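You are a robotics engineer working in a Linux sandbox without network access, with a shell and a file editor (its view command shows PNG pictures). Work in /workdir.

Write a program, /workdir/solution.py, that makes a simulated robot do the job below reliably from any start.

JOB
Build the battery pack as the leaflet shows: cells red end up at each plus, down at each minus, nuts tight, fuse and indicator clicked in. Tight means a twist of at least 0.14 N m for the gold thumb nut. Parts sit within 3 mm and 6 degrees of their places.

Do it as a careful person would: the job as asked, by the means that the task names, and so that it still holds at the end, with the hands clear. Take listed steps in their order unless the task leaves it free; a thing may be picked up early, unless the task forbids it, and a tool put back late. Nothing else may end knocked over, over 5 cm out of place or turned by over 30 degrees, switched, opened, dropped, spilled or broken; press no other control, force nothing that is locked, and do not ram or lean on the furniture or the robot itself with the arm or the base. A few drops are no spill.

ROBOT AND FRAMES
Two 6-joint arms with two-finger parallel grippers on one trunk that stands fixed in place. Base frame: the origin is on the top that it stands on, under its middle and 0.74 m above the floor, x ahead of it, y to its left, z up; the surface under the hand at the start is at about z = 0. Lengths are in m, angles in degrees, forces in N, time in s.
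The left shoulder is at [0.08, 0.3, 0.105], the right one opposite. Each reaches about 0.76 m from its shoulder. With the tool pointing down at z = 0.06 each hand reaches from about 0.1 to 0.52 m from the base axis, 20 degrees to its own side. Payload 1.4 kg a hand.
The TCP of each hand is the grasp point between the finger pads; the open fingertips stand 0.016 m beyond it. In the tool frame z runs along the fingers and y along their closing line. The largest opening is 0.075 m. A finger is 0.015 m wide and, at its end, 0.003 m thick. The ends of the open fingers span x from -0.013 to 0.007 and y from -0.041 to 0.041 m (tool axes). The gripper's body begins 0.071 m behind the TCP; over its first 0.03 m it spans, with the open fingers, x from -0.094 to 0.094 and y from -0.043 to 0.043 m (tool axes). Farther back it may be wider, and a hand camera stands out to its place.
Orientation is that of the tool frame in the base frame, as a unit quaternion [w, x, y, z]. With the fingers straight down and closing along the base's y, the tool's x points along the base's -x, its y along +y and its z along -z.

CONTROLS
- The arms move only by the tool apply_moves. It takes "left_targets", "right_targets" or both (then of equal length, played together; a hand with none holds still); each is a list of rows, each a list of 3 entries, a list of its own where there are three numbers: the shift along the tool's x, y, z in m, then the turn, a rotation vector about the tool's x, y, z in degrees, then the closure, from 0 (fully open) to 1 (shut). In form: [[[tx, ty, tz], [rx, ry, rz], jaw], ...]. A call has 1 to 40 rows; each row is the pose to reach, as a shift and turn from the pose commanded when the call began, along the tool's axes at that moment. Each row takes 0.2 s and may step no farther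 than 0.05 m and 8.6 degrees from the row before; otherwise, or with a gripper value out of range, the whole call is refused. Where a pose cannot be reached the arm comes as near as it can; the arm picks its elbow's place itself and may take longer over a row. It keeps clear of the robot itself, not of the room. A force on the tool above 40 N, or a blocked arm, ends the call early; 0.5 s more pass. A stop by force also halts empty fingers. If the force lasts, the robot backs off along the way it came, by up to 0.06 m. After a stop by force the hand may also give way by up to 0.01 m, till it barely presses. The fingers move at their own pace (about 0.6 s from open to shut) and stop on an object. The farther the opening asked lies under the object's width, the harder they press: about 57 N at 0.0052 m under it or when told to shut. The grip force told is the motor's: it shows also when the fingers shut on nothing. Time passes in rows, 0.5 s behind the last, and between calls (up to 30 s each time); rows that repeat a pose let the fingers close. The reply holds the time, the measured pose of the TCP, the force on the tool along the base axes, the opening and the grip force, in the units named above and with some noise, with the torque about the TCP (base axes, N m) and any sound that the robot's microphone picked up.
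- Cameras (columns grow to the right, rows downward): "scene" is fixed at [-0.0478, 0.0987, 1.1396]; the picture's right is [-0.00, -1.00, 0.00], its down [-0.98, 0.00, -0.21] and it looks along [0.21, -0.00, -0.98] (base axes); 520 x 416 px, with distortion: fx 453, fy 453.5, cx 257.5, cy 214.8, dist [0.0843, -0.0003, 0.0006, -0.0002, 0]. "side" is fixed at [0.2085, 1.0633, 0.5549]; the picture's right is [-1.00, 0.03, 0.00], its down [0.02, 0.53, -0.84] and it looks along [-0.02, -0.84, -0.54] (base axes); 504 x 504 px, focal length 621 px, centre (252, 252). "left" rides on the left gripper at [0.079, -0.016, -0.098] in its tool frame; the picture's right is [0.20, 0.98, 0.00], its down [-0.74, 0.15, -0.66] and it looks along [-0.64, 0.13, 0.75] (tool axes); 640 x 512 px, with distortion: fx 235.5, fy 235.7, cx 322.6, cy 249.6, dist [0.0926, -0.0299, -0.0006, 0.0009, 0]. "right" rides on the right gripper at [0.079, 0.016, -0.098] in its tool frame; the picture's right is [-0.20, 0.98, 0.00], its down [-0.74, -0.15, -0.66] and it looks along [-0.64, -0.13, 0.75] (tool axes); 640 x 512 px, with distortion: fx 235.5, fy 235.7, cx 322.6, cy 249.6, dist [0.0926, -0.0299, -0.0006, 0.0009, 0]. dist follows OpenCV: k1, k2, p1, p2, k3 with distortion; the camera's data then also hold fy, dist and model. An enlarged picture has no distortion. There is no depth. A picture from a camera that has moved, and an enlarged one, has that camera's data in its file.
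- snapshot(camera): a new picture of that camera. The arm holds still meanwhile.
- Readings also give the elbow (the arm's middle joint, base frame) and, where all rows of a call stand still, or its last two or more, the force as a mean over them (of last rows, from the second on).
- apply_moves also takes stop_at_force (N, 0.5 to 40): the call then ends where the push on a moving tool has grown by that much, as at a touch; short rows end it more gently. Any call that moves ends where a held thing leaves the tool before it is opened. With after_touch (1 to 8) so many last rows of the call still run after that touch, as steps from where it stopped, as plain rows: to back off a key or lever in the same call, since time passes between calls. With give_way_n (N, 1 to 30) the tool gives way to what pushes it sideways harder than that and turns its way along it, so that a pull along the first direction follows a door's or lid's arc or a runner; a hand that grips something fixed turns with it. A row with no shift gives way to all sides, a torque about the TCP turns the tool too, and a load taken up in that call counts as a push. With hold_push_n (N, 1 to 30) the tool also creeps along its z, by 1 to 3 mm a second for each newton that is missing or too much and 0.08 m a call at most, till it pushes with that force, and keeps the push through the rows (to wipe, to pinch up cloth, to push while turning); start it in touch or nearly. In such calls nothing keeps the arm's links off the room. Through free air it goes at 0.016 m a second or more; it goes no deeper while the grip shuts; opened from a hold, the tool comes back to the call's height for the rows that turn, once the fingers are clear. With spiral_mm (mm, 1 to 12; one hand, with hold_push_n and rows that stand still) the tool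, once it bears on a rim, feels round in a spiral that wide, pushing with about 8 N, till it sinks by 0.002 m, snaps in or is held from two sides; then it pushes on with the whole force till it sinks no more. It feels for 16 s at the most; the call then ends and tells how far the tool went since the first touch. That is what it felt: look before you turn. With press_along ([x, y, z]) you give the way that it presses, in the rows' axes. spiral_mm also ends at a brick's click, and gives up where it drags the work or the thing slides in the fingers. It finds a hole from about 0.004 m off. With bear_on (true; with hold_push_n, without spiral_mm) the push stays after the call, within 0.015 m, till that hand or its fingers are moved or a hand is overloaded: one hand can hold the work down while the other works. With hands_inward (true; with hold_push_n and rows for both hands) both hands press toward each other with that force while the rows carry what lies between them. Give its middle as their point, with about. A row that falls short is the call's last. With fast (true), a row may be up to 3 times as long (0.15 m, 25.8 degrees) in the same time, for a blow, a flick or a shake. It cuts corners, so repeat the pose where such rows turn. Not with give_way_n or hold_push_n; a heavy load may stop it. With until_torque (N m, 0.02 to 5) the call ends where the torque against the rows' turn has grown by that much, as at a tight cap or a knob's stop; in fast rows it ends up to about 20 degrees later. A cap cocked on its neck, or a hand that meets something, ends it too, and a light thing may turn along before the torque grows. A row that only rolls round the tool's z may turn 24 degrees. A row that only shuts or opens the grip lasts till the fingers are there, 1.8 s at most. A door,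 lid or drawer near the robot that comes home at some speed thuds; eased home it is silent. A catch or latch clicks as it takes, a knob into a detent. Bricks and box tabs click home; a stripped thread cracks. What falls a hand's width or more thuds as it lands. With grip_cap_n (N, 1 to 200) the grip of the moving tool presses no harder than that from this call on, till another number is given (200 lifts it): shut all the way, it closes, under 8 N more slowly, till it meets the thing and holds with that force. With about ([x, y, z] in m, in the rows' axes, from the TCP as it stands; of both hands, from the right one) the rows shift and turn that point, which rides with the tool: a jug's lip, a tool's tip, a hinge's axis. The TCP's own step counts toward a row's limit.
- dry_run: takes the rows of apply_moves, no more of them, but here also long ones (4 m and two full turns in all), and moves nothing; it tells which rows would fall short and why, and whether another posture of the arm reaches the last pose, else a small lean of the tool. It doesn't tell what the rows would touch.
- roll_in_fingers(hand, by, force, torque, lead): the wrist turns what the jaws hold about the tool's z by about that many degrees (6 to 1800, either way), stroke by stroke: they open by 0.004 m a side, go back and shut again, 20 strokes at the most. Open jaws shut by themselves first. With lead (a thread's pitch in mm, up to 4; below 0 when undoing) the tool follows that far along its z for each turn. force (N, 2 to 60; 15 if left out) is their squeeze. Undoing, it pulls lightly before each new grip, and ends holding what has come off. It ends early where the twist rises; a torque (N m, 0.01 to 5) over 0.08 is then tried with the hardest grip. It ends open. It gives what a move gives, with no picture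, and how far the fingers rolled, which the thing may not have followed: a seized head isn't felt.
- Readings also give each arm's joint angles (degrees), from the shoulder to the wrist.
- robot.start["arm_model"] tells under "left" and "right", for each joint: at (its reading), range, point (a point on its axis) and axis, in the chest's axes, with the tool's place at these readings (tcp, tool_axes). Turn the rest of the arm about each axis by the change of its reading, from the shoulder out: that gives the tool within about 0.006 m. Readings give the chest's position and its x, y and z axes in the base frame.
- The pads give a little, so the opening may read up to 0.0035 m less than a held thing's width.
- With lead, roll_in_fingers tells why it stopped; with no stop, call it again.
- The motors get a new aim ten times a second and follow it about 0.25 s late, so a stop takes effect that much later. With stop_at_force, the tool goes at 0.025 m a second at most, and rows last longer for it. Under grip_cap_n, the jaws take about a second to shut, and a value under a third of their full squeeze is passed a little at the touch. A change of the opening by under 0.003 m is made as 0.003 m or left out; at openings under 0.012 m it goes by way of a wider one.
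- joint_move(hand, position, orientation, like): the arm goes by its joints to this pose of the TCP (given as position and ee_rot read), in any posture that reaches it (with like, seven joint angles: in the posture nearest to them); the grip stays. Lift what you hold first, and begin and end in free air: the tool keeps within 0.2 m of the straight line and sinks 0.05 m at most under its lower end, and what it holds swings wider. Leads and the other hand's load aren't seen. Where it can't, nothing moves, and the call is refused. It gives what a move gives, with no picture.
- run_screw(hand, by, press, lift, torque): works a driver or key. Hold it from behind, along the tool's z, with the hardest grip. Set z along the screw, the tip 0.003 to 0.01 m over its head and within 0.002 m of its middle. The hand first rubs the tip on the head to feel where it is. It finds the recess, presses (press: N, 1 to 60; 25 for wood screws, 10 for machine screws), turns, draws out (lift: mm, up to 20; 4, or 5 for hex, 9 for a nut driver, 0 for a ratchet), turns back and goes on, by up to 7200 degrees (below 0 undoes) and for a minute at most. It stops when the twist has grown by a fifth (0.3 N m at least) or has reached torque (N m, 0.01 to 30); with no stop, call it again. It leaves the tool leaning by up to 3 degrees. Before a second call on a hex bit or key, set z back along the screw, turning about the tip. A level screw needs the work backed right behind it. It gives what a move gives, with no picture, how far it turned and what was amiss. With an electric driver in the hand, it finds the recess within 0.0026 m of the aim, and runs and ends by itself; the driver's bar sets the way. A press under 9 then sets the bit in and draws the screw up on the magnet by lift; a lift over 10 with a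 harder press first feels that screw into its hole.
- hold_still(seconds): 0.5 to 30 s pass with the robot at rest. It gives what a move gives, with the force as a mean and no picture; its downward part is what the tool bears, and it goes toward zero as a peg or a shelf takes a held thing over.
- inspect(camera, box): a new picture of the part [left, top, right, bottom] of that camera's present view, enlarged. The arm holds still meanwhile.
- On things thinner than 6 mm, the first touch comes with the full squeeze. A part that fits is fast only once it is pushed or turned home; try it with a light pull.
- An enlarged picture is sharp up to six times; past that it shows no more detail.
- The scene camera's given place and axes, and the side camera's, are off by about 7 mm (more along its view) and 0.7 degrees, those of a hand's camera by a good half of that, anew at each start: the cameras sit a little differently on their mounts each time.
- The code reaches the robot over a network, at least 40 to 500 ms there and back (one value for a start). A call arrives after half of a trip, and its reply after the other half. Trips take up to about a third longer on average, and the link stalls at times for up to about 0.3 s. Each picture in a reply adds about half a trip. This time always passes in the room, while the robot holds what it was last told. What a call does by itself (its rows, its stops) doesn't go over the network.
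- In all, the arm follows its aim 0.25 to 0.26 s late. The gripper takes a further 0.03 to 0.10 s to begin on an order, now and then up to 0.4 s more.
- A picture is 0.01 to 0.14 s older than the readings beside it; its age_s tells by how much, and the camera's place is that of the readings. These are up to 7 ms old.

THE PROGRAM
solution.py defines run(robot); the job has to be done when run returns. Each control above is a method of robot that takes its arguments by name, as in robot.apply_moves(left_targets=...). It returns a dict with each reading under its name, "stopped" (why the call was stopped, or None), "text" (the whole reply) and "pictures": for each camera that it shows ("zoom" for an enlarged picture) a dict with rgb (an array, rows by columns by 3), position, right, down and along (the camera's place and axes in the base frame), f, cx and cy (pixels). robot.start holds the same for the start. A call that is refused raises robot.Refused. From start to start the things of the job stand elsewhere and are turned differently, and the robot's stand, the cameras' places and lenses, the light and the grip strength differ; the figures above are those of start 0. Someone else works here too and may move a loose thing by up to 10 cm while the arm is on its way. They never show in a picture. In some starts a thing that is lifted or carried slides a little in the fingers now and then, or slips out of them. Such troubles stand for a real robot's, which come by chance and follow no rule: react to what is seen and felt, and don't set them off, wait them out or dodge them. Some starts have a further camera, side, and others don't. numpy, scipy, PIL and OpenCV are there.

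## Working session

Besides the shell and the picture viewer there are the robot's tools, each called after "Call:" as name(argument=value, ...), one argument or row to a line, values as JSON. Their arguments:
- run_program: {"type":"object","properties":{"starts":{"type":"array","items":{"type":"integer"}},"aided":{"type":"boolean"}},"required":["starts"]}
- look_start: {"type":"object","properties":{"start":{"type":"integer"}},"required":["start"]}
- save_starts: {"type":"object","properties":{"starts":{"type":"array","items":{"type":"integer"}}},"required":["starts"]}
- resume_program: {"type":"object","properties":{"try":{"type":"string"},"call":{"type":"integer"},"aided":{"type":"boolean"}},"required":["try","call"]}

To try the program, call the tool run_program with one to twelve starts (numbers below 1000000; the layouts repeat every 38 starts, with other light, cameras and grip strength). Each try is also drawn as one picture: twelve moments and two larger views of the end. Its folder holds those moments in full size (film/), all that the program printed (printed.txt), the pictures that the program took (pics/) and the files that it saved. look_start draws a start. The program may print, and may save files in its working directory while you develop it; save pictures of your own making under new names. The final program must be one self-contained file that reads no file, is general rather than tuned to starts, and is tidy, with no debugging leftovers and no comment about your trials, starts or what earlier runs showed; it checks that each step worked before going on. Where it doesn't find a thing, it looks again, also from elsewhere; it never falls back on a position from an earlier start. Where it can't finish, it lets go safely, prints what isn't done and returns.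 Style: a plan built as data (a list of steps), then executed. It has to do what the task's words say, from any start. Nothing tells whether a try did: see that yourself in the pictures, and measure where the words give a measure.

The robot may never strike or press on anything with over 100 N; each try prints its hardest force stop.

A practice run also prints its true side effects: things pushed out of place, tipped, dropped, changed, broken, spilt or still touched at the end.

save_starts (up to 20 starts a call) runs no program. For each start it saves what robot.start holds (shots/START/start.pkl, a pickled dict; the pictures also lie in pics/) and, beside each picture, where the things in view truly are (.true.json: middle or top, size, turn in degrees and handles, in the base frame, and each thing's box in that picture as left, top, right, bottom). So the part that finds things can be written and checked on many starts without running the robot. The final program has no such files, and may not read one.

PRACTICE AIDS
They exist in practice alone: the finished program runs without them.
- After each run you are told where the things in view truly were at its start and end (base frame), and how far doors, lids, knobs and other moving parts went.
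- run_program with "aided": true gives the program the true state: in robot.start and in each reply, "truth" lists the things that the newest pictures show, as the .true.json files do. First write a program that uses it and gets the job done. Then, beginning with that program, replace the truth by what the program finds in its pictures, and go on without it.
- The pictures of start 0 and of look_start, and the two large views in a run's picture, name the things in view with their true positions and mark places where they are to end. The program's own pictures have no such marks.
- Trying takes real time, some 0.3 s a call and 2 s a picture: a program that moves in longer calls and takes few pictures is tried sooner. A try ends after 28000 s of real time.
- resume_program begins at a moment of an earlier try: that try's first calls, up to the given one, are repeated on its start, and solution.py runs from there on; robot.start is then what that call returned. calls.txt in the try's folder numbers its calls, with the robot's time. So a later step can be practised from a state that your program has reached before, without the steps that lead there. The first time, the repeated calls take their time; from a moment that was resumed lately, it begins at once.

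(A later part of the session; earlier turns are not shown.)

```bash
cd /workdir && sed -n 1060,1560p solution.py
```

```text
            q = q + self.lean(q, np.zeros(3), push)
        return self.chain.tool(np.clip(q + self.trim, limits[:, 0] + 0.3, limits[:, 1] - 0.3))

    def line(self, aim, step):
        far, turn = gap(self.aim, aim)
        count = max(math.ceil(far / step), math.ceil(turn / min(ROW_TURN, 400 * step + 1)), 1)
        return [blend(self.aim, aim, (k + 1) / count) for k in range(count)]

    def glide(self, T, step=0.012):
        """Move the tool straight to the true pose T, by that step a row."""
        self.follow(self.line(self.aim_for(T), step))

    def miss(self, T, points):
        """How far points that ride with the tool are from where they would be at T, mostly sideways."""
        return float(np.linalg.norm((carry(self.pose, points) - carry(T, points)) * [1, 1, 0.6], axis=1).max())

    def settle(self, T, points=((0, 0, 0.01),), within=0.0005, tries=5):
        """Lean on the joints' friction till the tool is at T."""
        for _ in range(tries):
            if self.miss(T, points) < within:
                break
            self.trim = np.clip(self.trim + 0.8 * (self.readings_for(T) - self.q), -2.5, 2.5)
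            self.glide(T)
        return self.miss(T, points)

    def steer(self, here, T):
        """Go on to T, making up for how far the tool is from where it should be now."""
        self.trim = np.clip(self.trim + 0.7 * (self.readings_for(here) - self.q), -2.5, 2.5)
        self.glide(T, 0.003)

    def lean(self, q, point, force):
        """How far beyond the readings q the soft joints must aim for a point of the tool to press straight down with a force."""
        places = self.chain.tool(np.vstack([q, q + 1e-3 * np.eye(6)]))[:, :3] @ np.r_[point, 1]
        return np.degrees((places[1:] - places[0]) / math.radians(1e-3) @ (-force * Z) / STIFFNESS)

    def pressing(self, T, point, force):
        return self.chain.tool(self.readings_for(T) + self.lean(self.q, point, force))

    def bear_down(self, T, point, force):
        aim = self.pressing(T, point, force)
        self.follow(self.line(aim, 0.004) + [aim])

    def set_jaws(self, opening, **options):
        self.jaw = float(np.clip(1 - opening / FULL_OPENING, 0, 1))
        self.follow([self.aim], **options)

    def rest(self, seconds=0.5):
        self.read(self.robot.hold_still(seconds=seconds))


# --------------------------------------------- the bench: room and routes

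FAR, ALOOF = 0.03, 0.045
JOINT_ROOM = 2.0
PARKED = np.array([-60.0, -32, 108, 80, 90, 0])
BERTHS = (0.009, 0.003, -0.003)
UPPER_ARM_RADII = np.array([46, 44, 40, 38, 36, 36, 36]) * MM
POLE = Shape([turned(0, 0, [(0, 45), (95, 45)], "none", 10),
              Solid(np.vstack([ring(0, 0, 90, 28, 8), ring(-190, 0, 620, 28, 8)]), "none")])
TURRET = Shape([Solid(np.vstack([oblong(-9, 0, 0, 58, 248), oblong(0, 0, 61, 84, 180)]), "none"), block(0, 0, 0, 5, 76, 204, "none"),
                turned(0, 0, [(0, 42), (105, 58), (140, 42)], "none", 12)])

GRID = 0.01
GROUND = np.stack(np.meshgrid(np.arange(0, 0.8, GRID), np.arange(-1, 1, GRID), [0.0], indexing="ij"), -1)[:, :, 0]


def cells_under(points):
    cells = np.rint((points - GROUND[0, 0])[:, :2] / GRID).astype(int)
    return tuple(np.clip(cells, 0, np.array(GROUND.shape[:2]) - 1).T)


class Terrain:
    """Heights over the ground's grid, as one obstacle."""

    def __init__(self, heights):
        free = heights[..., None] < np.arange(GRID / 2, 0.5, GRID)
        self.field = ndimage.distance_transform_edt(free, GRID) - GRID / 2
        self.half = np.array(free.shape) * GRID / 2
        self.middle = GROUND[0, 0] + self.half

    def distance(self, points, far):
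        cells = ((points - GROUND[0, 0]) / GRID + [0.5, 0.5, 0]).astype(int)
        return np.minimum(self.field[tuple(np.clip(cells, 0, np.array(self.field.shape) - 1).T)], far)


def backdrop(foot):
    """The heights of a slope, like a leaflet's, that begins so far ahead."""
    return np.clip((GROUND[..., 0] - foot) * 1.63, 0, 0.27)


def ball_chain(joints, count=(7, 7, 3)):
    """Balls along an arm's upper arm, forearm and wrist: their middles and radii."""
    middles = [joints[..., k:k + 1, :] + np.linspace(0, 1, n)[:, None] * (joints[..., k + 1:k + 2, :] - joints[..., k:k + 1, :])
               for k, n in enumerate(count)]
    return np.concatenate(middles, -2), np.repeat(LINK_RADII, count)


def nearest(points, radii, obstacles):
    """For each batch of balls (first axis), its least room from the obstacles, up to FAR."""
    room = np.full(len(points), FAR)
    low, high = points.min(1), points.max(1)
    reach = FAR + float(np.max(radii))
    for shape, T in obstacles:
        middle, half = carry(T, shape.middle), np.abs(T[:3, :3]) @ shape.half + reach
        near = ((low < middle + half) & (high > middle - half)).all(1)
        if near.any():
            d = shape.distance(carry(inv(T), points[near].reshape(-1, 3)), reach).reshape(-1, points.shape[1])
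            room[near] = np.minimum(room[near], (d - radii).min(1))
    return room


def from_balls(points, radii, middles, sizes):
    d2 = (points ** 2).sum(-1)[..., None] - 2 * points @ np.swapaxes(middles, -1, -2) + (middles ** 2).sum(-1)[..., None, :]
    return ((np.sqrt(np.maximum(d2, 0)) - sizes).min(-1) - radii).min(-1)


def spread_over(T, points):
    return points @ np.swapaxes(T[:, :3, :3], 1, 2) + T[:, None, :3, 3]


class Bench:
    """The arms, the things round them, and the room between them."""

    def __init__(self, robot):
        self.robot = robot
        self.belief = Belief()
        self.arms = [Arm(robot, self.belief, side) for side in ("left", "right")]
        self.things, self.lost = [], {}
        self.clutter = Terrain(np.maximum(backdrop(0.4), 0.085 * (GROUND[..., 0] > 0.05)))
        self.bare = np.zeros(GROUND.shape[:2], bool)
        self.berth, self.misgivings = BERTHS[0], []
        self.rng = np.random.default_rng(0)

    def other(self, arm):
        return self.arms[arm is self.arms[0]]

    def add(self, kind, T, spread):
        """A thing is found: a new one, or one that was lost."""
        for thing in reversed(self.lost):
            if thing.kind is kind:
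                thing.reset(T, spread)
                self.things += [thing] + self.lost.pop(thing)
                return thing
        self.things.append(Thing(self.belief, kind, T, spread))
        return self.things[-1]

    def lose(self, thing):
        """Forget where a thing is; what is fitted to the base goes with it."""
        for arm in self.arms:
            if arm.held is thing:
                arm.held = None
        thing.step, thing.examined = None, False
        self.lost[thing] = self.pack()[1:] if thing.kind is BASE else []
        self.things = [other for other in self.things if other is not thing and other not in self.lost[thing]]

    def pack(self):
        return self.all_of(BASE) + [thing for thing in self.things if thing.step]

    def all_of(self, kind):
        return [thing for thing in self.things if thing.kind is kind]

    def feet(self):
        return [(TURRET, arm.ends(arm.faults)[0] @ pose(arm.chain.foot)) for arm in self.arms]

    def obstacles(self, without=()):
        """What the arms keep clear of; a lost pack counts where it last was."""
        things = self.things + [thing for base in self.lost if base.kind is BASE for thing in [base] + self.lost[base]]
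        return [(POLE, pose()), (self.clutter, pose())] + [(thing.shape, thing.pose) for thing in things if thing not in without]

    def self_room(self, arm, q, skin):
        """The room between points on a tool and the robot's body or its own arm, as the robot reckons it from the readings q."""
        joints, T = arm.chain.links(q)
        points = spread_over(T, skin)
        return np.minimum(nearest(points, self.berth, [(POLE, pose())] + [(TURRET, pose(each.chain.foot)) for each in self.arms]),
                          from_balls(points[:, ::2], self.berth, ball_chain(joints)[0][:, :7], UPPER_ARM_RADII))

    def room(self, arm, q, opening, obstacles, load=None, mate=None):
        """The least room (m) round an arm at each of the readings q.

        load is the kind and pose of a part in its tool, mate the other arm's readings and opening."""
        q = np.atleast_2d(q)
        joints, T = arm.posture(q)
        skin, margins = hand_skin(arm.side, opening)
        if load is not None:
            skin = np.vstack([skin, carry(load[1], load[0].skin)])
            margins = np.r_[margins, np.zeros(len(load[0].skin))]
        points = spread_over(T, skin)
        balls, radii = ball_chain(joints)
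        rooms = [(points[..., 2] - margins).min(1), nearest(points, self.berth - 0.004, self.feet()), self.self_room(arm, q, skin)]
        rooms += [(np.abs(q - barred).max(1) - BAR) * MM for barred in arm.barred]
        if mate is not None:
            other = self.other(arm)
            its_joints, its_tool = other.posture(mate[0])
            obstacles = obstacles + [(hand_shape(other.side, mate[1]), its_tool)]
            its_balls, its_skin = ball_chain(its_joints)[0], carry(its_tool, hand_skin(other.side, mate[1])[0][::4])
            aloof = np.minimum(np.arange(len(radii)) * ALOOF / 4, ALOOF)
            rooms += [from_balls(points[:, ::4], 0, its_balls, radii + aloof), from_balls(balls, radii + aloof, its_skin, np.zeros(1)),
                      from_balls(balls, radii + ALOOF / 2, its_balls, radii)]
        rooms += [nearest(points, margins, obstacles), nearest(balls[:, 3:], radii[3:] + 0.006, obstacles)]
        return np.min(rooms, 0)

    def own_room(self, arm, q, opening):
        load = None if arm.held is None else (arm.held.kind, arm.held.T)
        other = self.other(arm)
        return self.room(arm, q, opening, self.obstacles([arm.held]), load, (other.q, other.opening))

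    def free_spots(self, kind):
        """Places on the bare table where the middle of a part may be."""
        spots = GROUND[1::2, 1::2][ndimage.binary_erosion(self.bare, iterations=3)[1::2, 1::2]]
        spots = spots[(spots[:, 0] > 0.1) & (spots[:, 0] < 0.47)]
        return spots[self.vacant(spots[:, None] + 0.004 * Z, kind)][:, :2]

    def vacant(self, spines, kind):
        """Whether a part would be well apart from everything, for each row of points along its length."""
        return nearest(spines, np.array([kind.girth + 0.02]), self.obstacles() + self.feet()) > 0.02

    def leg(self, arm, a, b):
        """Readings at short steps from a to b."""
        T = arm.chain.tool(np.linspace(a, b, 5))
        length = sum(max(far / 0.012, turn / 4.0) for far, turn in map(gap, T, T[1:]))
        return np.linspace(a, b, math.ceil(length) + 2)

    def routes(self, start, goal):
        """Chains of readings from start to goal, the plain ones first."""
        def raised(q, by):
            return q + by * np.array([0, -1, 0.12, 0.25, 0, 0])

        lifts = (0, 3, 7, 12, 20, 30)
        for a, b in sorted(((a, b) for a in lifts for b in lifts), key=lambda ab: sum(ab) + 0.3 * abs(ab[0] - ab[1])):
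            yield [start, raised(start, a), raised(goal, b), goal]
        for _ in range(250):
            a, b = self.rng.choice(lifts, 2)
            via = start + self.rng.uniform(0.2, 0.8, 6) * (goal - start)
            via[1:4] = self.rng.uniform([-45, 70, 30], [15, 125, 85])
            first, last = (raised(q, by) + self.rng.normal(0, by / 4, 6) for q, by in ((start, a), (goal, b)))
            yield [start, first, via, last, goal]

    def route(self, arm, goal, opening, wanted=0.016):
        """Readings from here to the goal that keep clear of everything, and the room at each."""
        ends = np.array([arm.q, goal])
        tips, rooms = arm.chain.tool(ends), self.own_room(arm, ends, opening)
        legs, limits = {}, arm.chain.limits

        def slack(a, b):
            key = a.tobytes() + b.tobytes()
            if key not in legs:
                q = self.leg(arm, a, b)
                T, room = arm.chain.tool(q), self.own_room(arm, q, opening)
                way = np.linalg.norm(
                    (T[:, None, :3] - tips[:, :3]) * [0.04, 0.04, 0.04, 1], axis=(2, 3))
                need = np.minimum((np.minimum(rooms, wanted) - 0.0015 + 0.15 * way).min(1), wanted)
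                legs[key] = (q, room, (room - need).min())
            return legs[key]

        best = (-np.inf, None)
        for chain in self.routes(arm.q, goal):
            chain[1:-1] = [np.clip(q, limits[:, 0] + JOINT_ROOM, limits[:, 1] - JOINT_ROOM) if np.abs(q - end).max() > 1e-9 else end
                           for q, end in zip(chain[1:-1], [chain[0]] * (len(chain) - 3) + [chain[-1]])]
            pairs = [(a, b) for a, b in zip(chain, chain[1:]) if a is not b]
            least = np.inf
            for a, b in sorted(pairs, key=lambda ab: np.abs(ab[0] - ab[1]).max()):
                least = min(least, slack(a, b)[2])
                if least <= best[0]:
                    break
            else:
                best = (least, [slack(a, b) for a, b in pairs])
                if least >= 0:
                    break
        if best[0] < -0.007:
            raise Trouble(f"no clear way for the {arm.side} arm")
        return best[1]

    def paced(self, arm, legs):
        """The aims, one a row, along the legs of a route: close together where there is little room."""
        aims = []
        for q, room, _ in legs:
            T = arm.chain.tool(q)
            pace = np.clip(1.6 * np.minimum(room[1:], room[:-1]), 0.012, ROW_SHIFT)
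            rows = np.r_[0, np.cumsum([max(far / step, turn / min(ROW_TURN, 350 * step))
                                       for (far, turn), step in zip(map(gap, T, T[1:]), pace)])]
            share = np.interp(np.linspace(0, rows[-1], math.ceil(rows[-1] + 1e-6) + 1), rows, np.linspace(0, 1, len(q)))
            aims += list(arm.chain.tool(q[0] + np.outer(share[1:], q[-1] - q[0])))
        return aims

    def travel(self, arm, goal, opening=None):
        """Take an arm to the readings goal by a clear way that the robot agrees to."""
        arm.take_aim()
        wide = arm.opening if opening is None else int(round(opening / MM))
        wide = arm.opening if arm.held is None and wide < arm.opening - 25 else wide
        for _ in range(5):
            aims = self.paced(arm, self.route(arm, goal, wide))
            while not (balks := arm.balks_at(aims[:arm.in_one_call(aims)])):
                if opening is not None:
                    arm.jaw = float(np.clip(1 - opening / FULL_OPENING, 0, 1))
                arm.trim, count = np.zeros(6), arm.in_one_call(aims)
                arm.follow(aims[:count])
                del aims[:count]
                if not aims:
                    return
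            arm.barred += balks[::3]
            if np.abs(balks[-1] - goal).max() < BAR:
                arm.barred.append(goal)
                break
        raise Trouble(f"the robot itself is in the {arm.side} arm's way")


# ------------------------------------------------------------------ looking

FINEST = 5000.0
FAINT_FIT, GOOD_FIT, SURE_FIT, FINE_FIT = 0.42, 0.6, 0.7, 0.8
ABOVE_FINGERS = 240
LARGE = 0.05
BOX_CORNERS = np.array(list(itertools.product((-0.5, 0.5), repeat=3)))


def corners_of(things):
    return np.vstack([carry(thing.pose, thing.shape.corners) for thing in things])


def shows(fit, thing):
    return fit.count >= 25 and fit.score >= (FAINT_FIT if thing.faint else GOOD_FIT)


def joined(thing, riders):
    """The shape of a thing together with the parts that are fitted to it."""
    return Shape(thing.shape.solids + [Solid(carry(inv(thing.pose) @ rider.pose, solid.corners) / MM, solid.cue)
                                       for rider in riders for solid in rider.shape.solids], thing.shape.marks)


def tempered(fit, shape):
    """A fit with the trust taken out that small errors of the shape and the lens don't allow."""
    ray = carry(fit.T, shape.middle)
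    ray_own = fit.T[:3, :3].T @ unit(ray)
    floor = spread_of(0.1, 0.06 + 0.006 / shape.radius)
    floor[:3, :3] += np.outer(ray_own, ray_own) * (np.linalg.norm(ray) * 0.00008 / shape.radius) ** 2
    A = adjoint(pose(shape.middle))
    keep = np.linalg.inv(np.eye(6) + fit.information @ A @ floor @ A.T)
    information = keep @ fit.information
    return Fit(fit.T, (information + information.T) / 2, keep @ fit.pull, fit.score, fit.count)


class Eyes:
    """Takes pictures and tells the belief what they show."""

    def __init__(self, bench):
        self.bench, self.robot, self.belief = bench, bench.robot, bench.belief
        self.cameras = {arm.side: arm.camera for arm in bench.arms}
        self.lenses = {name: View(picture) for name, picture in self.robot.start["pictures"].items()}
        for name, view in self.lenses.items():
            if name not in self.cameras:
                self.cameras[name] = Body(self.belief, view.told, spread_of((7, 7, 12), 0.7))

    def picture(self, name, box=None):
        if box is None:
            view = View(self.robot.snapshot(camera=name)["pictures"][name])
        else:
            view = View(self.robot.inspect(camera=name, box=box)["pictures"]["zoom"])
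        for arm in self.bench.arms:
            if arm.side == name:
                arm.moved_to(arm.chain.solve(view.told @ inv(CAMERA_MOUNTS[name])))
        view.name, view.pose = name, self.cameras[name].pose
        return view

    def panorama(self, name, tiles=3):
        """All that a camera sees, pieced together from enlarged pictures."""
        size = self.lenses[name].size
        span = size / tiles + 6
        corners = np.array(list(itertools.product(np.linspace(0, 1, tiles), repeat=2))) * (size - 1 - span)
        views = [self.picture(name, [int(v) for v in np.r_[corner, corner + span]]) for corner in corners]
        f = views[len(views) // 2].f[0]
        low = np.min([-view.c / view.f * f for view in views], 0)
        high = np.max([(view.size - view.c) / view.f * f for view in views], 0)
        width, height = (high - low).astype(int)
        total, weight = np.zeros((height, width, 3), np.float32), np.zeros((height, width, 1), np.float32)
        for view in views:
            warp = np.c_[np.diag(f / view.f), -view.c * f / view.f - low]
            share = cv2.distanceTransform(np.pad(np.ones(view.size[::-1] - 2, np.uint8), 1), cv2.DIST_C, 3)
            share = cv2.warpAffine(share, warp, (width, height))[..., None]
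            total += cv2.warpAffine(view.rgb, warp, (width, height), borderMode=cv2.BORDER_REPLICATE) * share
            weight += share
        x, y, z, position = views[-1].told[:3].T
        whole = View({"rgb": np.where(weight > 0, total / np.maximum(weight, 1e-6), 128).astype(np.uint8), "position": position,
                      "right": x, "down": y, "along": z, "f": f, "cx": -low[0], "cy": -low[1]})
        whole.name, whole.pose = name, self.cameras[name].pose
        return whole

    def close_up(self, name, points, margin=0.008):
        """A picture of the part of a camera's view that holds the points."""
        lens = self.lenses[name]
        local = carry(inv(self.cameras[name].pose), points)
        uv = np.clip(lens.pixels(local), 0, lens.size - 1)
        per_metre = lens.f[0] / max(np.median(local[:, 2]), 0.05)
        share = ((np.ptp(uv, axis=0) + 2 * margin * per_metre) / lens.size).max()
        size = lens.size * max(share, per_metre / FINEST, 1 / 6)
        if share > 0.9:
            return self.picture(name)
        corner = np.clip((uv.min(0) + uv.max(0) - size) / 2, 0, lens.size - 1 - size)
        return self.picture(name, [int(v) for v in np.r_[corner, corner + size]])

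    def arm_hiders(self, arms, seer=None):
        found = []
        for arm in arms:
            hand = hand_shape(arm.side, arm.opening)
            if arm.side == seer:
                found.append((Shape(hand.solids[:8]), arm.pose, 0.0015))
            else:
                found += [(hand, arm.pose, 0.0015), (arm.limbs(), pose(), 0.0)]
        return found

    def hiders(self, things, arms, seer=None):
        """What may stand between a camera and things: shapes with their poses and margins."""
        return [(other.shape, other.pose, 0.0012) for other in self.bench.things
                if other not in things and gap(other.pose, things[0].pose)[0] < 0.3] + self.arm_hiders(arms, seer)

    def hiders_for(self, name, things):
        back = inv(self.cameras[name].pose)
        return [(shape, back @ T, grow) for shape, T, grow in self.hiders(things, self.bench.arms, name)]

    def relation(self, view, thing):
        return self.cameras[view.name].frame().inverse() @ thing.frame()

    def fit(self, view, thing, doubt, riders=()):
        frame, shape = self.relation(view, thing), joined(thing, riders)
        return tempered(fit_shape(view, shape, frame.T, self.belief.spread(frame) + doubt,
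                                  self.hiders_for(view.name, [thing, *riders])), shape)

    def learn(self, view, thing, fit):
        self.belief.learn(lambda: self.relation(view, thing), fit)
        view.pose = self.cameras[view.name].pose

    def measure(self, view, thing, doubts):
        """Find a thing in a picture; if it isn't where it was, allow in turn for the doubts about it."""
        best = None
        for k, doubt in enumerate(doubts):
            fit = self.fit(view, thing, doubt)
            if best is None or fit.score > best[0].score + 0.04:
                best = (fit, k)
            if fit.score > FINE_FIT:
                break
        fit, k = best
        if shows(fit, thing):
            for doubt in doubts if fit.score > FINE_FIT else doubts[:k + 1]:
                if self.belief.surprise(self.relation(view, thing), fit) > 4.5:
                    thing.loosen(doubt)
            self.learn(view, thing, fit)
        return fit

    def follow_pack(self, view, little, more):
        """If the pack as a whole has gone by more than a little, learn roughly where to."""
        base, *riders = self.bench.pack()
        near = self.fit(view, base, little, riders)
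        if near.score < FINE_FIT:
            far = self.fit(view, base, more, riders)
            if far.count >= 100 and far.score > max(near.score + 0.1, SURE_FIT):
                base.loosen(more)
                self.learn(view, base, Fit(far.T, far.information / 20, far.pull / 20))

    def check_fingers(self, arm):
        """Find where a hand's camera sits, from the fingers in its picture; True if they were seen well."""
        hand = hand_shape(arm.side, arm.opening)
        view = self.close_up(arm.side, carry(arm.pose, [[0, -0.055, -0.012], [0, 0.055, -0.012], [0, 0, 0.02]]))
        tips = Shape(hand.solids[:4] + [block(-20, 0, -70, -36, 90, 140, "none")])

        def relation():
            return arm.camera.frame().inverse() @ arm.frame()

        fit = fit_shape(view, tips, relation().T, self.belief.spread(relation()))
        if fit.score > SURE_FIT:
            self.belief.learn(relation, tempered(fit, Shape(hand.solids[:2])))
        return fit.score > SURE_FIT

    def vantage(self, arm, things, unlike=()):
        """Readings from which an arm's camera sees things well, and from another side than the places unlike."""
        bench, lens, other = self.bench, self.lenses[arm.side], self.bench.other(arm)
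        points = corners_of(things)
        middle = (points.min(0) + points.max(0)) / 2
        q = bench.rng.uniform([-100, -45, 50, 0, 45, -110], [100, 55, 140, 84, 135, 110], (40000, 6))
        tools = arm.posture(q)[1]
        cameras = tools @ arm.camera.T
        local = spread_over(inv(cameras), middle + np.ptp(points, axis=0) * BOX_CORNERS)
        uv = lens.pixels(local.reshape(-1, 3)).reshape(len(q), -1, 2)
        rays = cameras[:, :3, 3] - middle
        far = np.linalg.norm(rays, axis=1)
        merit = np.log(np.minimum(far, 0.2) / np.maximum(far, 0.2)) - np.abs(q - arm.q).max(1) / 400 - np.abs(rays[:, 2] / far - 0.65)
        for place in unlike:
            merit += np.log(np.minimum(np.linalg.norm(np.cross(rays, unit(place - middle)), axis=1) / far, 0.9))
        useful = ((local[..., 2].min(1) > 0.06) & lens.within(uv, 25).all(1) & (uv[..., 1].max(1) < ABOVE_FINGERS)
                  & (tools[:, 2, 3] > 0.11) & (arm.chain.room(q) > 4))
        order = np.flatnonzero(useful)[np.argsort(-merit[useful])][:240]
        order = order[bench.own_room(arm, q[order], arm.opening) > 0.022] if len(order) else order
        best, turrets = (-np.inf, None), [(shape, T, 0.0) for shape, T in bench.feet()]
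        for k in order[:40]:
            if merit[k] < best[0]:
                break
            shares = []
            for thing in things:
                T = inv(cameras[k]) @ thing.pose
                hiders = [(shape, inv(cameras[k]) @ where, grow) for shape, where, grow in self.hiders([thing], [other]) + turrets]
                seen, whole = (len(outlines(lens, thing.shape, T, before, 1.0)[0]) for before in (hiders, ()))
                shares.append(seen / max(whole, 1))
            best = max(best, (merit[k] + 1.5 * np.log(min(shares) + 1e-3), k), key=lambda option: option[0])
```

```bash
cd /workdir && sed -n 1560,1990p solution.py
```

```text
            best = max(best, (merit[k] + 1.5 * np.log(min(shares) + 1e-3), k), key=lambda option: option[0])
        if best[1] is None:
            raise Trouble(f"the {arm.side} hand's camera has no view of the {things[0].kind.name}")
        return q[best[1]]


# ------------------------------------------------- which hand holds it how

JAW_SPARE = 0.016
HOVER, AIR_BACK, DRAG = 0.035, 0.04, 0.05
EXCHANGE_COST, SLANT_COST = 5.0, 40.0


def in_mm(length):
    return int(round(length / MM))


def strain(room):
    """The cost of coming so near a joint's limit (degrees)."""
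    return np.where(room > JOINT_ROOM, np.maximum(9 - room, 0) ** 2 / 25 + 0.2 / (1 + np.abs(room) / 10), np.inf)


def crowding(room):
    """The cost of having so little room (m)."""
    return np.where(room > -0.0012, (np.maximum(0.005 - room, 0) / 0.003) ** 2, np.inf)


def backed(T, way):
    return T @ pose((0, 0, -way))


def raised(T, way):
    return shifted(T, way * Z)


def fingertip_on(point, yaw, tilt, side=0):
    """The pose of the tool whose shut fingertips touch a point from above, and where on the tool they touch."""
    tip = np.array([1.0 if tilt == 0 else 6.5 if tilt < 0 else -4.5, 0, 16.4]) * MM
    return pose(point, rot(Z, yaw) @ rot(Y, tilt) @ rot(X, side) @ DOWN) @ pose(-tip), tip


class Hold:
    """An arm's grip on a part that is at a place; grasp is the tool's pose in the part's frame."""

    def __init__(self, arm, grip, place, twin, cost):
        self.arm, self.grip, self.place, self.twin, self.cost = arm, grip, place, twin, cost
        self.grasp = twin @ grip.T
        self.tool = place @ self.grasp
        self.opening = grip.width + JAW_SPARE
        self.in_air = False


class Planner:
    """Finds the holds by which a part gets from where it is to its seat, changing hands or grips if it must."""

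    def __init__(self, bench, thing):
        self.bench, self.thing, self.kind = bench, thing, thing.kind
        self.obstacles = bench.obstacles([thing])
        self.banks, self.tables = {}, {}

    def strains(self, arm, grip, places, away, way):
        """For each place and twin of the part, the strain of holding it there and going so far away."""
        tools = places[:, None] @ self.kind.twins @ grip.T
        cost = np.full(tools.shape[:2], np.inf)
        near = arm.chain.room(arm.chain.solve(tools)) > -7
        near[:, 1:] &= not grip.rough
        if near.any():
            q = arm.readings_for(np.stack([tools[near], away(tools[near], way)]))
            cost[near] = strain(arm.chain.room(q).min(0)) + np.abs(q[0, :, 5]) / 600
        return cost

    def crowded(self, hold, lift):
        """The cost of the want of room to take a part up from a place or to put it there, and of balks near it."""
        arm, room = hold.arm, self.bench.room
        q = arm.readings_for(np.array([raised(hold.tool, h) for h in (0, 0.012, 0.026, lift)]))
        least = room(arm, q, in_mm(hold.opening), self.obstacles + [(self.kind.shape, hold.place)]).min()
        if least > -0.0012:
            drawn_out = hold.grip.rough and np.allclose(hold.place, self.thing.pose)
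            load = None if drawn_out else (self.kind, inv(hold.grasp))
            shut, mate = in_mm(hold.grip.width), (PARKED, in_mm(FULL_OPENING))
            least = min(least, room(arm, q[:1], shut, self.obstacles)[0], room(arm, q[-1:], shut, self.obstacles, load, mate)[0] + 0.003)
        return float(crowding(least)) + 1.5 * sum(gap(arm.chain.tool(barred), hold.tool)[0] < 0.1 for barred in arm.barred)

    def blinkered(self, hold):
        """Whether something stands between the hand's camera and the part as the hand comes down on it."""
        eye, middle = (raised(hold.tool, 0.02) @ hold.arm.camera.T)[:3, 3], carry(hold.place, self.kind.shape.middle)
        ray = np.linspace(middle, eye, 24)[None, 4:]
        return nearest(ray, np.zeros(1), [(thing.shape, thing.pose) for thing in self.bench.pack()])[0] < 0.003

    def misgiving(self, arm, grip):
        """The cost of a grip, which grows each time that one like it has let the arm down."""
        def alike(other):
            return abs(other.width - grip.width) < 0.004 and min(gap(twin @ other.T, grip.T)[1] for twin in self.kind.twins) < 25

        return grip.cost + 2.5 * sum(each is arm and alike(other) for each, other in self.bench.misgivings)

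    def hold_at(self, arm, grip, place, lift):
        """The best of an arm's holds with one grip at a place."""
        cost = self.strains(arm, grip, place[None], raised, lift)[0]
        best = None
        for k in np.argsort(cost):
            if cost[k] >= (best.cost if best else np.inf):
                break
            hold = Hold(arm, grip, place, self.kind.twins[k], cost[k])
            hold.cost += self.crowded(hold, lift)
            if hold.cost < (best.cost if best else np.inf):
                best = hold
        return best

    def bank(self, where):
        """Places at which the part may change hands."""
        if where not in self.banks:
            rng = self.bench.rng
            if where == "air":
                count = 12000 // len(self.kind.twins) + 600
                middles = rng.uniform([0.16, -0.14, 0.11], [0.42, 0.14, 0.26], (count, 3))
                places = pose(middles, Rotation.random(count, rng).as_matrix()) @ pose(-self.kind.shape.middle)
            else:
                rest = min(self.kind.rests, key=lambda rest: angle(rest[2, :3], self.thing.pose[2, :3]))
                if self.kind is FUSE or self.kind in (CELL, SPACER, BRIDGE) and abs(rest[2, 2]) < 0.5:
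                    rest = self.kind.rests[0]
                yaws = [0] if self.kind.round else range(0, 360 // len(self.kind.twins), 20)
                places = np.reshape([flat(x, y, 0, yaw) @ rest for x, y in self.bench.free_spots(self.kind) for yaw in yaws], (-1, 4, 4))
                places = places[self.bench.vacant(spread_over(places, self.kind.spine), self.kind)]
            self.banks[where] = places
        return self.banks[where]

    def table(self, where, arm, grip):
        key = (where, arm, grip)
        if key not in self.tables:
            away, way = (backed, AIR_BACK) if where == "air" else (raised, HOVER)
            self.tables[key] = self.strains(arm, grip, self.bank(where), away, way)
        return self.tables[key]

    def on_table(self, giver, taker):
        """The holds for standing the part on a free spot and taking it anew."""
        cost = self.table("table", *giver).min(1, initial=np.inf) + self.table("table", *taker).min(1, initial=np.inf)
        best = (np.inf, None, None)
        for k in np.argsort(cost)[:6]:
            if cost[k] + 0.3 < best[0]:
                put = self.hold_at(*giver, self.bank("table")[k], HOVER)
                take = put and self.hold_at(*taker, self.bank("table")[k], HOVER)
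                if take and put.cost + take.cost < best[0]:
                    best = (put.cost + take.cost, put, take)
        return best

    def hands_apart(self, giver, taker):
        """For each twin of the taker's grip, the cost of the want of room between the hands and round the part."""
        (first, held), (second, grip) = giver, taker
        tools = self.kind.twins @ grip.T
        least = np.inf
        for shut, wide in ((held.width, grip.width + JAW_SPARE), (held.width + JAW_SPARE, grip.width)):
            skin, margins = hand_skin(second.side, in_mm(wide))
            others = [(hand_shape(first.side, in_mm(shut)), held.T)] + [(self.kind.shape, pose())] * (wide > grip.width)
            least = np.minimum(least, nearest(spread_over(tools, skin), margins, others) - 0.002)
        return crowding(least - 0.004 * (np.abs(tools[:, :3, 1] @ held.T[:3, 1]) > 0.95))

    def in_air(self, giver, taker):
        """The holds for passing the part from hand to hand."""
        best = (np.inf, None, None)
        apart = self.hands_apart(giver, taker)
        if np.isinf(apart).all():
            return best
        twins, count = self.kind.twins, len(self.kind.twins)
        gives, takes = self.table("air", *giver), self.table("air", *taker)
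        useful = np.flatnonzero(np.isfinite(gives.min(1) + takes.min(1)))
        cost = gives[useful, :, None] + takes[useful, None, :] + apart[(np.arange(count) - np.arange(count)[:, None]) % count]
        cost += 4 * self.bank("air")[useful, 2, 3][:, None, None]
        pairs = cost.reshape(len(useful), count * count)
        for k in np.argsort(pairs.min(1))[:12]:
            i, j = divmod(pairs[k].argmin(), count)
            if pairs[k].min() + 0.3 < best[0]:
                place = self.bank("air")[useful[k]] @ twins[i]
                give, take = Hold(*giver, place, twins[0], 0), Hold(*taker, place, twins[(j - i) % count], 0)
                total = pairs[k].min() + self.crowded_in_air(give, take)
                best = min(best, (total, give, take), key=lambda option: option[0])
        return best

    def crowded_in_air(self, give, take):
        q = [hold.arm.readings_for(np.array([hold.tool, backed(hold.tool, AIR_BACK)])) for hold in (give, take)]
        least = np.inf
        for hold, own, mate, theirs in ((give, q[0], take, q[1]), (take, q[1], give, q[0])):
            wide, load = in_mm(hold.opening), (self.kind, inv(hold.grasp))
            least = min(least, self.bench.room(hold.arm, own, wide, self.obstacles, load).min() - 0.012,
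                        self.bench.room(hold.arm, own, wide, [], None, (theirs[0], in_mm(mate.grip.width))).min())
        return float(crowding(least))

    def rough_grips(self):
        """Grips from all round on a part as it lies: at its middle, and near the ends of a long one."""
        shape, T = self.kind.shape, self.thing.pose
        corners, axis, reach = carry(T, shape.corners), T[:3, shape.half.argmax()], shape.half.max() - 0.008
        yaws = math.degrees(math.atan2(axis[1], axis[0])) + np.arange(0, 360, 15)
        for along, yaw, tilt in itertools.product((0, reach, -reach)[:1 + 2 * (reach > 0.02)], yaws, (0, 15, -15, 30, -30, -45, -60)):
            middle = self.thing.middle + along * axis
            width = 2 * np.abs((corners - middle) @ rot(Z, yaw)[:, 1]).max()
            grip = pinch(np.r_[middle[:2], corners[:, 2].min() + 0.006] / MM, yaw, tilt, width / MM, depth=2.5 - abs(tilt) / 30)
            if width < FULL_OPENING - JAW_SPARE:
                yield Grip(inv(T) @ grip.T, width, grip.depth, abs(tilt) / 30 + width / 0.01 + abs(along) / 0.03, rough=True)

    def first_holds(self, grips):
        holds = list(filter(None, (self.hold_at(arm, grip, self.thing.pose, HOVER) for grip in grips for arm in self.bench.arms)))
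        for hold in holds:
            hold.cost += self.misgiving(hold.arm, hold.grip) + 4 * self.blinkered(hold)
        return holds

    def letting_go(self, arm, grip):
        """A hold in which the part, or the fingers, just touch a free spot: near, handy, and tipped towards a good lie."""
        kind, held, spots = self.kind, inv(grip.T), self.bench.free_spots(self.kind)
        unhandy = np.maximum(np.abs(np.linalg.norm(spots - arm.chain.foot[:2], axis=1) - 0.27) - 0.09, 0)
        far = 25 * np.linalg.norm(spots - self.thing.middle[:2], axis=1) + 80 * unhandy + self.bench.rng.uniform(0, 0.5, len(spots))
        ups = [(rest @ twin)[2, :3] for rest in kind.rests[:1 if kind is FUSE else None] for twin in kind.twins]
        fingertips = hand_shape(arm.side, in_mm(grip.width + JAW_SPARE)).solids[:2]
        points = np.vstack([carry(held, kind.shape.corners)] + [solid.corners for solid in fingertips])
        leans = [rot(Y, tilt) @ rot(X, side) @ DOWN for tilt in range(-60, 61, 20) for side in (0, 45, -45)]
        options = []
        for lean, yaw in itertools.product([arm.pose[:3, :3]] + leans, range(0, 360, 20)):
            tool = pose(R=rot(Z, yaw) @ lean)
            shifts = np.c_[spots - carry(tool @ held, kind.shape.middle)[:2], np.full(len(spots), -carry(tool, points)[:, 2].min())]
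            cost = far + strain(arm.chain.room(arm.chain.solve(shifted(tool, shifts))) - 3)
            cost += min(angle((tool @ held)[2, :3], up) for up in ups) / 15 + gap(tool, arm.pose)[1] / 60
            cost[~self.bench.vacant(carry(tool @ held, kind.spine) + shifts[:, None], kind)] = np.inf
            options += [(cost[k], shifted(tool, shifts[k]) @ held) for k in cost.argsort()[:4] if np.isfinite(cost[k])]
        for _, place in sorted(options, key=lambda option: option[0])[:200]:
            if hold := self.hold_at(arm, grip, place, HOVER):
                return hold
        raise Trouble(f"there is no place to put the {kind.name} down")

    def dragging(self):
        """An arm, the pose in which its shut fingertips bear on the part, and the shift that draws it towards free table."""
        bench, thing = self.bench, self.thing
        way = DRAG * unit(min((np.r_[spot - thing.middle[:2], 0] for spot in bench.free_spots(self.kind)), key=np.linalg.norm, default=X))
        plumb = carry(thing.pose, thing.shape.solids[0].corners.mean(0)) + np.outer(np.linspace(thing.shape.radius, 0, 100), Z)
        top = plumb[np.maximum(thing.shape.distance(carry(inv(thing.pose), plumb), FAR), 0).argmin()]
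        tools = np.array([fingertip_on(top, *lean)[0]
                          for lean in itertools.product(range(0, 360, 20), range(-45, 61, 15), range(-60, 61, 15))])
        for bench.berth in BERTHS:
            best = (np.inf, None, None)
            for arm in bench.arms:
                for tool in tools[arm.chain.room(arm.chain.solve(tools)) > 0]:
                    q = arm.readings_for(np.array([backed(tool, HOVER), tool, shifted(tool, way), shifted(tool, way + HOVER * Z)]))
                    cost = strain(arm.chain.room(q).min()) + angle(tool[:3, 2], -Z) / 30
                    if cost < best[0]:
                        best = min(best, (cost + crowding(bench.room(arm, q, 0, self.obstacles).min()), arm, tool), key=lambda option: option[0])
            if best[1]:
                return best[1], inv(thing.pose) @ best[2], way
        raise Trouble(f"no hand can get at the {self.kind.name}")

    def chain(self, seat, lift, firm):
        """The cheapest holds, in turn, from where the part is to the seat: taken, then given up and taken anew, then seated.

        A part that needs a firm push is best seated with an upright tool. A rough hold comes alone."""
        arms, thing = self.bench.arms, self.thing
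        holder = thing.parent if isinstance(thing.parent, Arm) else None
        nodes = [(arm, grip) for arm in arms for grip in self.kind.grips]
        if holder:
            grip = holder.grip_now()
            starts = [Hold(holder, grip, thing.pose, np.eye(4), grip.cost)]
        else:
            starts = self.first_holds(self.kind.grips) or self.first_holds(self.kind.edge_grips) or self.first_holds(self.rough_grips())
        if starts and starts[0].grip.rough:
            return [min(starts, key=lambda hold: hold.cost)]
        last = nodes + [(holder, starts[0].grip)] if holder else nodes
        ends = {node: self.hold_at(*node, seat, lift) for node in last}
        ends = {node: hold for node, hold in ends.items() if hold}
        costs = {node: self.misgiving(*node) for node in last}
        for hold in ends.values():
            hold.cost += firm * SLANT_COST * (1 - hold.tool[2, 2] ** 2) ** 2
        if not starts or not ends:
            raise Trouble(f"no hand can {'seat' if starts else 'take'} the {self.kind.name}")
        least = min(hold.cost + costs[node] for node, hold in ends.items())

        def to_go(node):
            return min(ends[node].cost if node in ends else np.inf, EXCHANGE_COST + least)

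        order = itertools.count()
        queue = [(hold.cost + to_go((hold.arm, hold.grip)), next(order), hold.cost, [hold], None) for hold in starts]
        heapq.heapify(queue)
        reached, tried, best = set(), 0, (np.inf, None)
        while queue and queue[0][0] + tried / 60 < best[0] and tried < 1500:
            _, _, cost, holds, coming = heapq.heappop(queue)
            node = (holds[-1].arm, holds[-1].grip)
            if coming is None and node not in reached:
                reached.add(node)
                if node in ends and cost + ends[node].cost < best[0]:
                    best = (cost + ends[node].cost, holds + [ends[node]])
                for other in nodes if len(holds) < 7 else ():
                    for way in (self.in_air,) * (other[0] is not node[0]) + (self.on_table,):
                        rough = cost + EXCHANGE_COST + costs[other] + 0.5
                        heapq.heappush(queue, (rough + to_go(other), next(order), cost, holds, (way, other)))
            elif coming is not None and coming[1] not in reached:
                way, other = coming
                extra, give, take = way(node, other)
                tried += 1
                if take:
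                    give.in_air = way == self.in_air
                    cost += EXCHANGE_COST + costs[other] + extra
                    heapq.heappush(queue, (cost + to_go(other), next(order), cost, holds + [give, take], None))
        if best[1] is None:
            raise Trouble(f"no way was found to bring the {self.kind.name} to its seat")
        return best[1]


# ------------------------------------------------------- finding the things

HUES = {"red": (-14, 11), "orange": (11, 33), "yellow": (33, 70), "blue": (198, 245)}
WORK_RADIUS = 0.53
REST_HEIGHT, REST_SPAN, IN_TRAY, IN_HOLDER = 0.016, 0.07, 0.004, 0.003
FIXTURES = (LEAFLET, TRAY, HOLDER, REST)

# What is looked for: the kind, how many, and the spots that give it away (colour, place on it in mm, area in mm2).
INVENTORY = [
    (LEAFLET, 1, [("orange", on_leaflet([66, 44, 0]), 40, 700), ("red", on_leaflet([40.5, 44.5, 0]), 60, 900)]),
    (BASE, 1, [("dark", (0, 0, 12), 5000, 22000), ("red", (-88, -22, 15), 60, 700)]),
    (BRIDGE, 1, [("red", (-64, 0, 8), 150, 1200)]),
    (SPACER, 1, [("yellow", (0, 0, 6), 1200, 9000)]),
    (TRAY, 1, [("bright", (0, 0, 16), 3000, 18000)] + [("red", (x, 27, 63), 60, 700) for x in (-52, 0, 52)]),
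    (CELL, 6, [("red", (0, 0, 60), 50, 800)]),
    (INDICATOR, 1, [("blue", (0, 0, 13), 100, 1500)]),
    (FUSE, 1, [("orange", (0, 0, 15.5), 60, 800), ("vivid", (0, 0, 15.5), 60, 800)]),
    (HOLDER, 1, [("dark", (0, 0, 8), 1200, 6000)]),
    (NUT, 2, [("yellow", (0, 0, 9), 30, 700), ("bright", (0, 0, 13), 60, 600), ("dark", (0, 0, 13), 8, 150)]),
]


def tints(view):
    """The picture's hue, saturation and value, with the table's colour taken as white."""
    uv = np.mgrid[:view.size[0]:8, :view.size[1]:8].reshape(2, -1).T
    places = view.at_height(uv, 0.0)
    column, row = uv[(places[:, 0] > 0.08) & (places[:, 0] < 0.45) & (np.abs(places[:, 1]) < 1)].T
    table = np.median(view.smooth[row, column], 0) if len(row) else view.smooth.mean((0, 1))
    return np.moveaxis(cv2.cvtColor(view.smooth / np.maximum(table, 1), cv2.COLOR_RGB2HSV), 2, 0)


def spots_in(view):
    """For each colour, the middles of its patches and their areas (square radians)."""
    hue, saturation, value = tints(view)
    level = value / np.maximum(cv2.resize(ndimage.median_filter(value[::16, ::16], 21), value.shape[::-1]), 0.01)
    masks = {name: ((hue - low) % 360 < high - low) & (saturation > 0.3) & (value > 0.15) for name, (low, high) in HUES.items()}
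    masks.update(dark=(level < 0.6) & (saturation < 0.5), bright=level > 1.12, vivid=masks["orange"] & (saturation > 0.72))
    spots = {}
    for name, mask in masks.items():
        mask = cv2.morphologyEx(mask.astype(np.uint8), cv2.MORPH_OPEN, np.ones((3, 3)))
        _, _, stats, middles = cv2.connectedComponentsWithStats(mask)
        spots[name] = (middles[1:], stats[1:, cv2.CC_STAT_AREA] / view.f.prod())
    return spots


def on_ground(view, mask):
    """For each cell of the ground, whether it lies in a mask of the view or outside the picture."""
    uv = view.project(GROUND.reshape(-1, 3)).reshape(*GROUND.shape[:2], 2)
    size = max(round(view.f[0] / 180), 1)
    return (sample(cv2.blur(mask.astype(np.float32), (size, size)), uv) > 0.3) | ~view.within(uv, size + 3)


def unlike_table(view):
    """The pixels that show anything but bare table."""
    _, saturation, value = tints(view)
    log = np.log(value + 0.05)
    return (saturation > 0.22) | (np.abs(log) > 0.7) | (cv2.morphologyEx(log, cv2.MORPH_GRADIENT, np.ones((5, 5))) > 0.22)


def lying_spread(kind, T, shift, yaw, disturbed, on_table=False):
    """How a thing on the bench may be off a pose: by a shift (mm) and a yaw (degrees), and a little in its lie."""
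    rise, lean = {LEAFLET: (4.0, 1.5), FUSE: (1.5, 4.0), INDICATOR: (2.0, 5.0), CELL: (1.0, 0.3)}.get(kind, (0.5, 0.3))
    if disturbed and kind.grips:
        rise, lean = (0.5, 2.0) if on_table else (3.0, max(lean, 3.0))
    upright = kind.round and abs(T[2, 2]) > 0.9
    return spread_of((shift, shift, rise), (lean, lean, 0.01 if upright else yaw), T[:3, :3])


class Sighting:
    """A fit in a view, the share of the outline that was in sight, and how unusual that way of lying is."""

    def __init__(self, view, fit, share, oddity):
        self.view, self.fit = view, fit
        self.merit = fit.score * min(share / 0.7, 1) - oddity


class Finder:
    """Finds things in wide views by their colours and outlines."""

    def __init__(self, bench, eyes):
        self.bench, self.eyes = bench, eyes
        self.disturbed, self.mirages = False, []

    def arms_in(self, name):
        return [(shape, T, grow if name in CAMERA_MOUNTS else 0.012) for shape, T, grow in self.eyes.arm_hiders(self.bench.arms, name)]

    def prepared(self, view):
        view.arms, view.spots = self.arms_in(view.name), spots_in(view)
        return view

    def wanting(self, kind, count):
        return count - len(self.bench.all_of(kind))

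    def missing(self):
        return [kind for kind, count, _ in INVENTORY if self.wanting(kind, count)]

    def hiders(self, view, thing=None):
        found = [(other.shape, other.pose, 0.001) for other in self.bench.things if other is not thing] + view.arms
        return [(shape, inv(view.pose) @ T, grow) for shape, T, grow in found]

    def over(self, kind, point):
        """Whether a point is above a fixture."""
        return any((np.abs(carry(inv(fixture.pose), point))[:2] < fixture.shape.half[:2]).all() for fixture in self.bench.all_of(kind))

    def lies(self, kind):
        """The ways in which a kind of thing may lie, the usual ones first, and how odd each is.

        A nut that lies collar up also looks much like an upright one, but not the other way round;
        a plain face of the bridge or the indicator is easily seen in any outline of theirs."""
        usual = [pose()] if kind in FIXTURES + (BASE,) else kind.rests[:1] + [pose(IN_HOLDER * Z)] * (kind is FUSE)
        odd = 0.12 if kind in (BRIDGE, INDICATOR) else 0.04
        return [(lie, 0.0) for lie in usual] + [(lie, -0.12 if kind is NUT and lie[2, 2] < -0.9 else odd)
                                                 for lie in kind.rests[1:] if self.disturbed]

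    def level(self, view, uv):
        """The height of the top on which a fallen part lies that is seen at a pixel."""
        tops = [0.0]
        for thing in self.bench.things:
            for solid in thing.shape.solids if thing.kind in (BASE, BRIDGE, *FIXTURES[1:]) else ():
                top, low, high = carry(thing.pose, solid.corners)[:, 2].max(), solid.corners.min(0), solid.corners.max(0)
                point = carry(inv(thing.pose), view.at_height(uv, top + 0.008))[0]
                if ((low < point) & (point < high) & (high - low > 0.015))[:2].all():
                    tops.append(top)
        return max(tops)

    def perch(self, kind, T, level):
        """The height of what a thing at the pose T stands on."""
        if kind in (SPACER, BRIDGE):
            return REST_HEIGHT if self.over(REST, T[:3, 3]) or not self.bench.all_of(REST) else 0.0
```

```bash
cd /workdir && awk '{ if (length($0) > 134) print NR": "$0 }' solution.py
```

```text
1256:             rooms += [from_balls(points[:, ::4], 0, its_balls, radii + aloof), from_balls(balls, radii + aloof, its_skin, np.zeros(1)),
1640:             least = min(least, room(arm, q[:1], shut, self.obstacles)[0], room(arm, q[-1:], shut, self.obstacles, load, mate)[0] + 0.003)
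1682:                 places = np.reshape([flat(x, y, 0, yaw) @ rest for x, y in self.bench.free_spots(self.kind) for yaw in yaws], (-1, 4, 4))
1790:         way = DRAG * unit(min((np.r_[spot - thing.middle[:2], 0] for spot in bench.free_spots(self.kind)), key=np.linalg.norm, default=X))
1802:                         best = min(best, (cost + crowding(bench.room(arm, q, 0, self.obstacles).min()), arm, tool), key=lambda option: option[0])
1818:             starts = self.first_holds(self.kind.grips) or self.first_holds(self.kind.edge_grips) or self.first_holds(self.rough_grips())
1946:         return [(shape, T, grow if name in CAMERA_MOUNTS else 0.012) for shape, T, grow in self.eyes.arm_hiders(self.bench.arms, name)]
1964:         return any((np.abs(carry(inv(fixture.pose), point))[:2] < fixture.shape.half[:2]).all() for fixture in self.bench.all_of(kind))
2753:     plan += [Step(f"nut {k + 1} on its stud", "screw_on", NUT, BASE, at(STUDS[k], 0, nut_height), 21, 9, 5.5, 2.0, 0.8) for k in (0, 1)]
```

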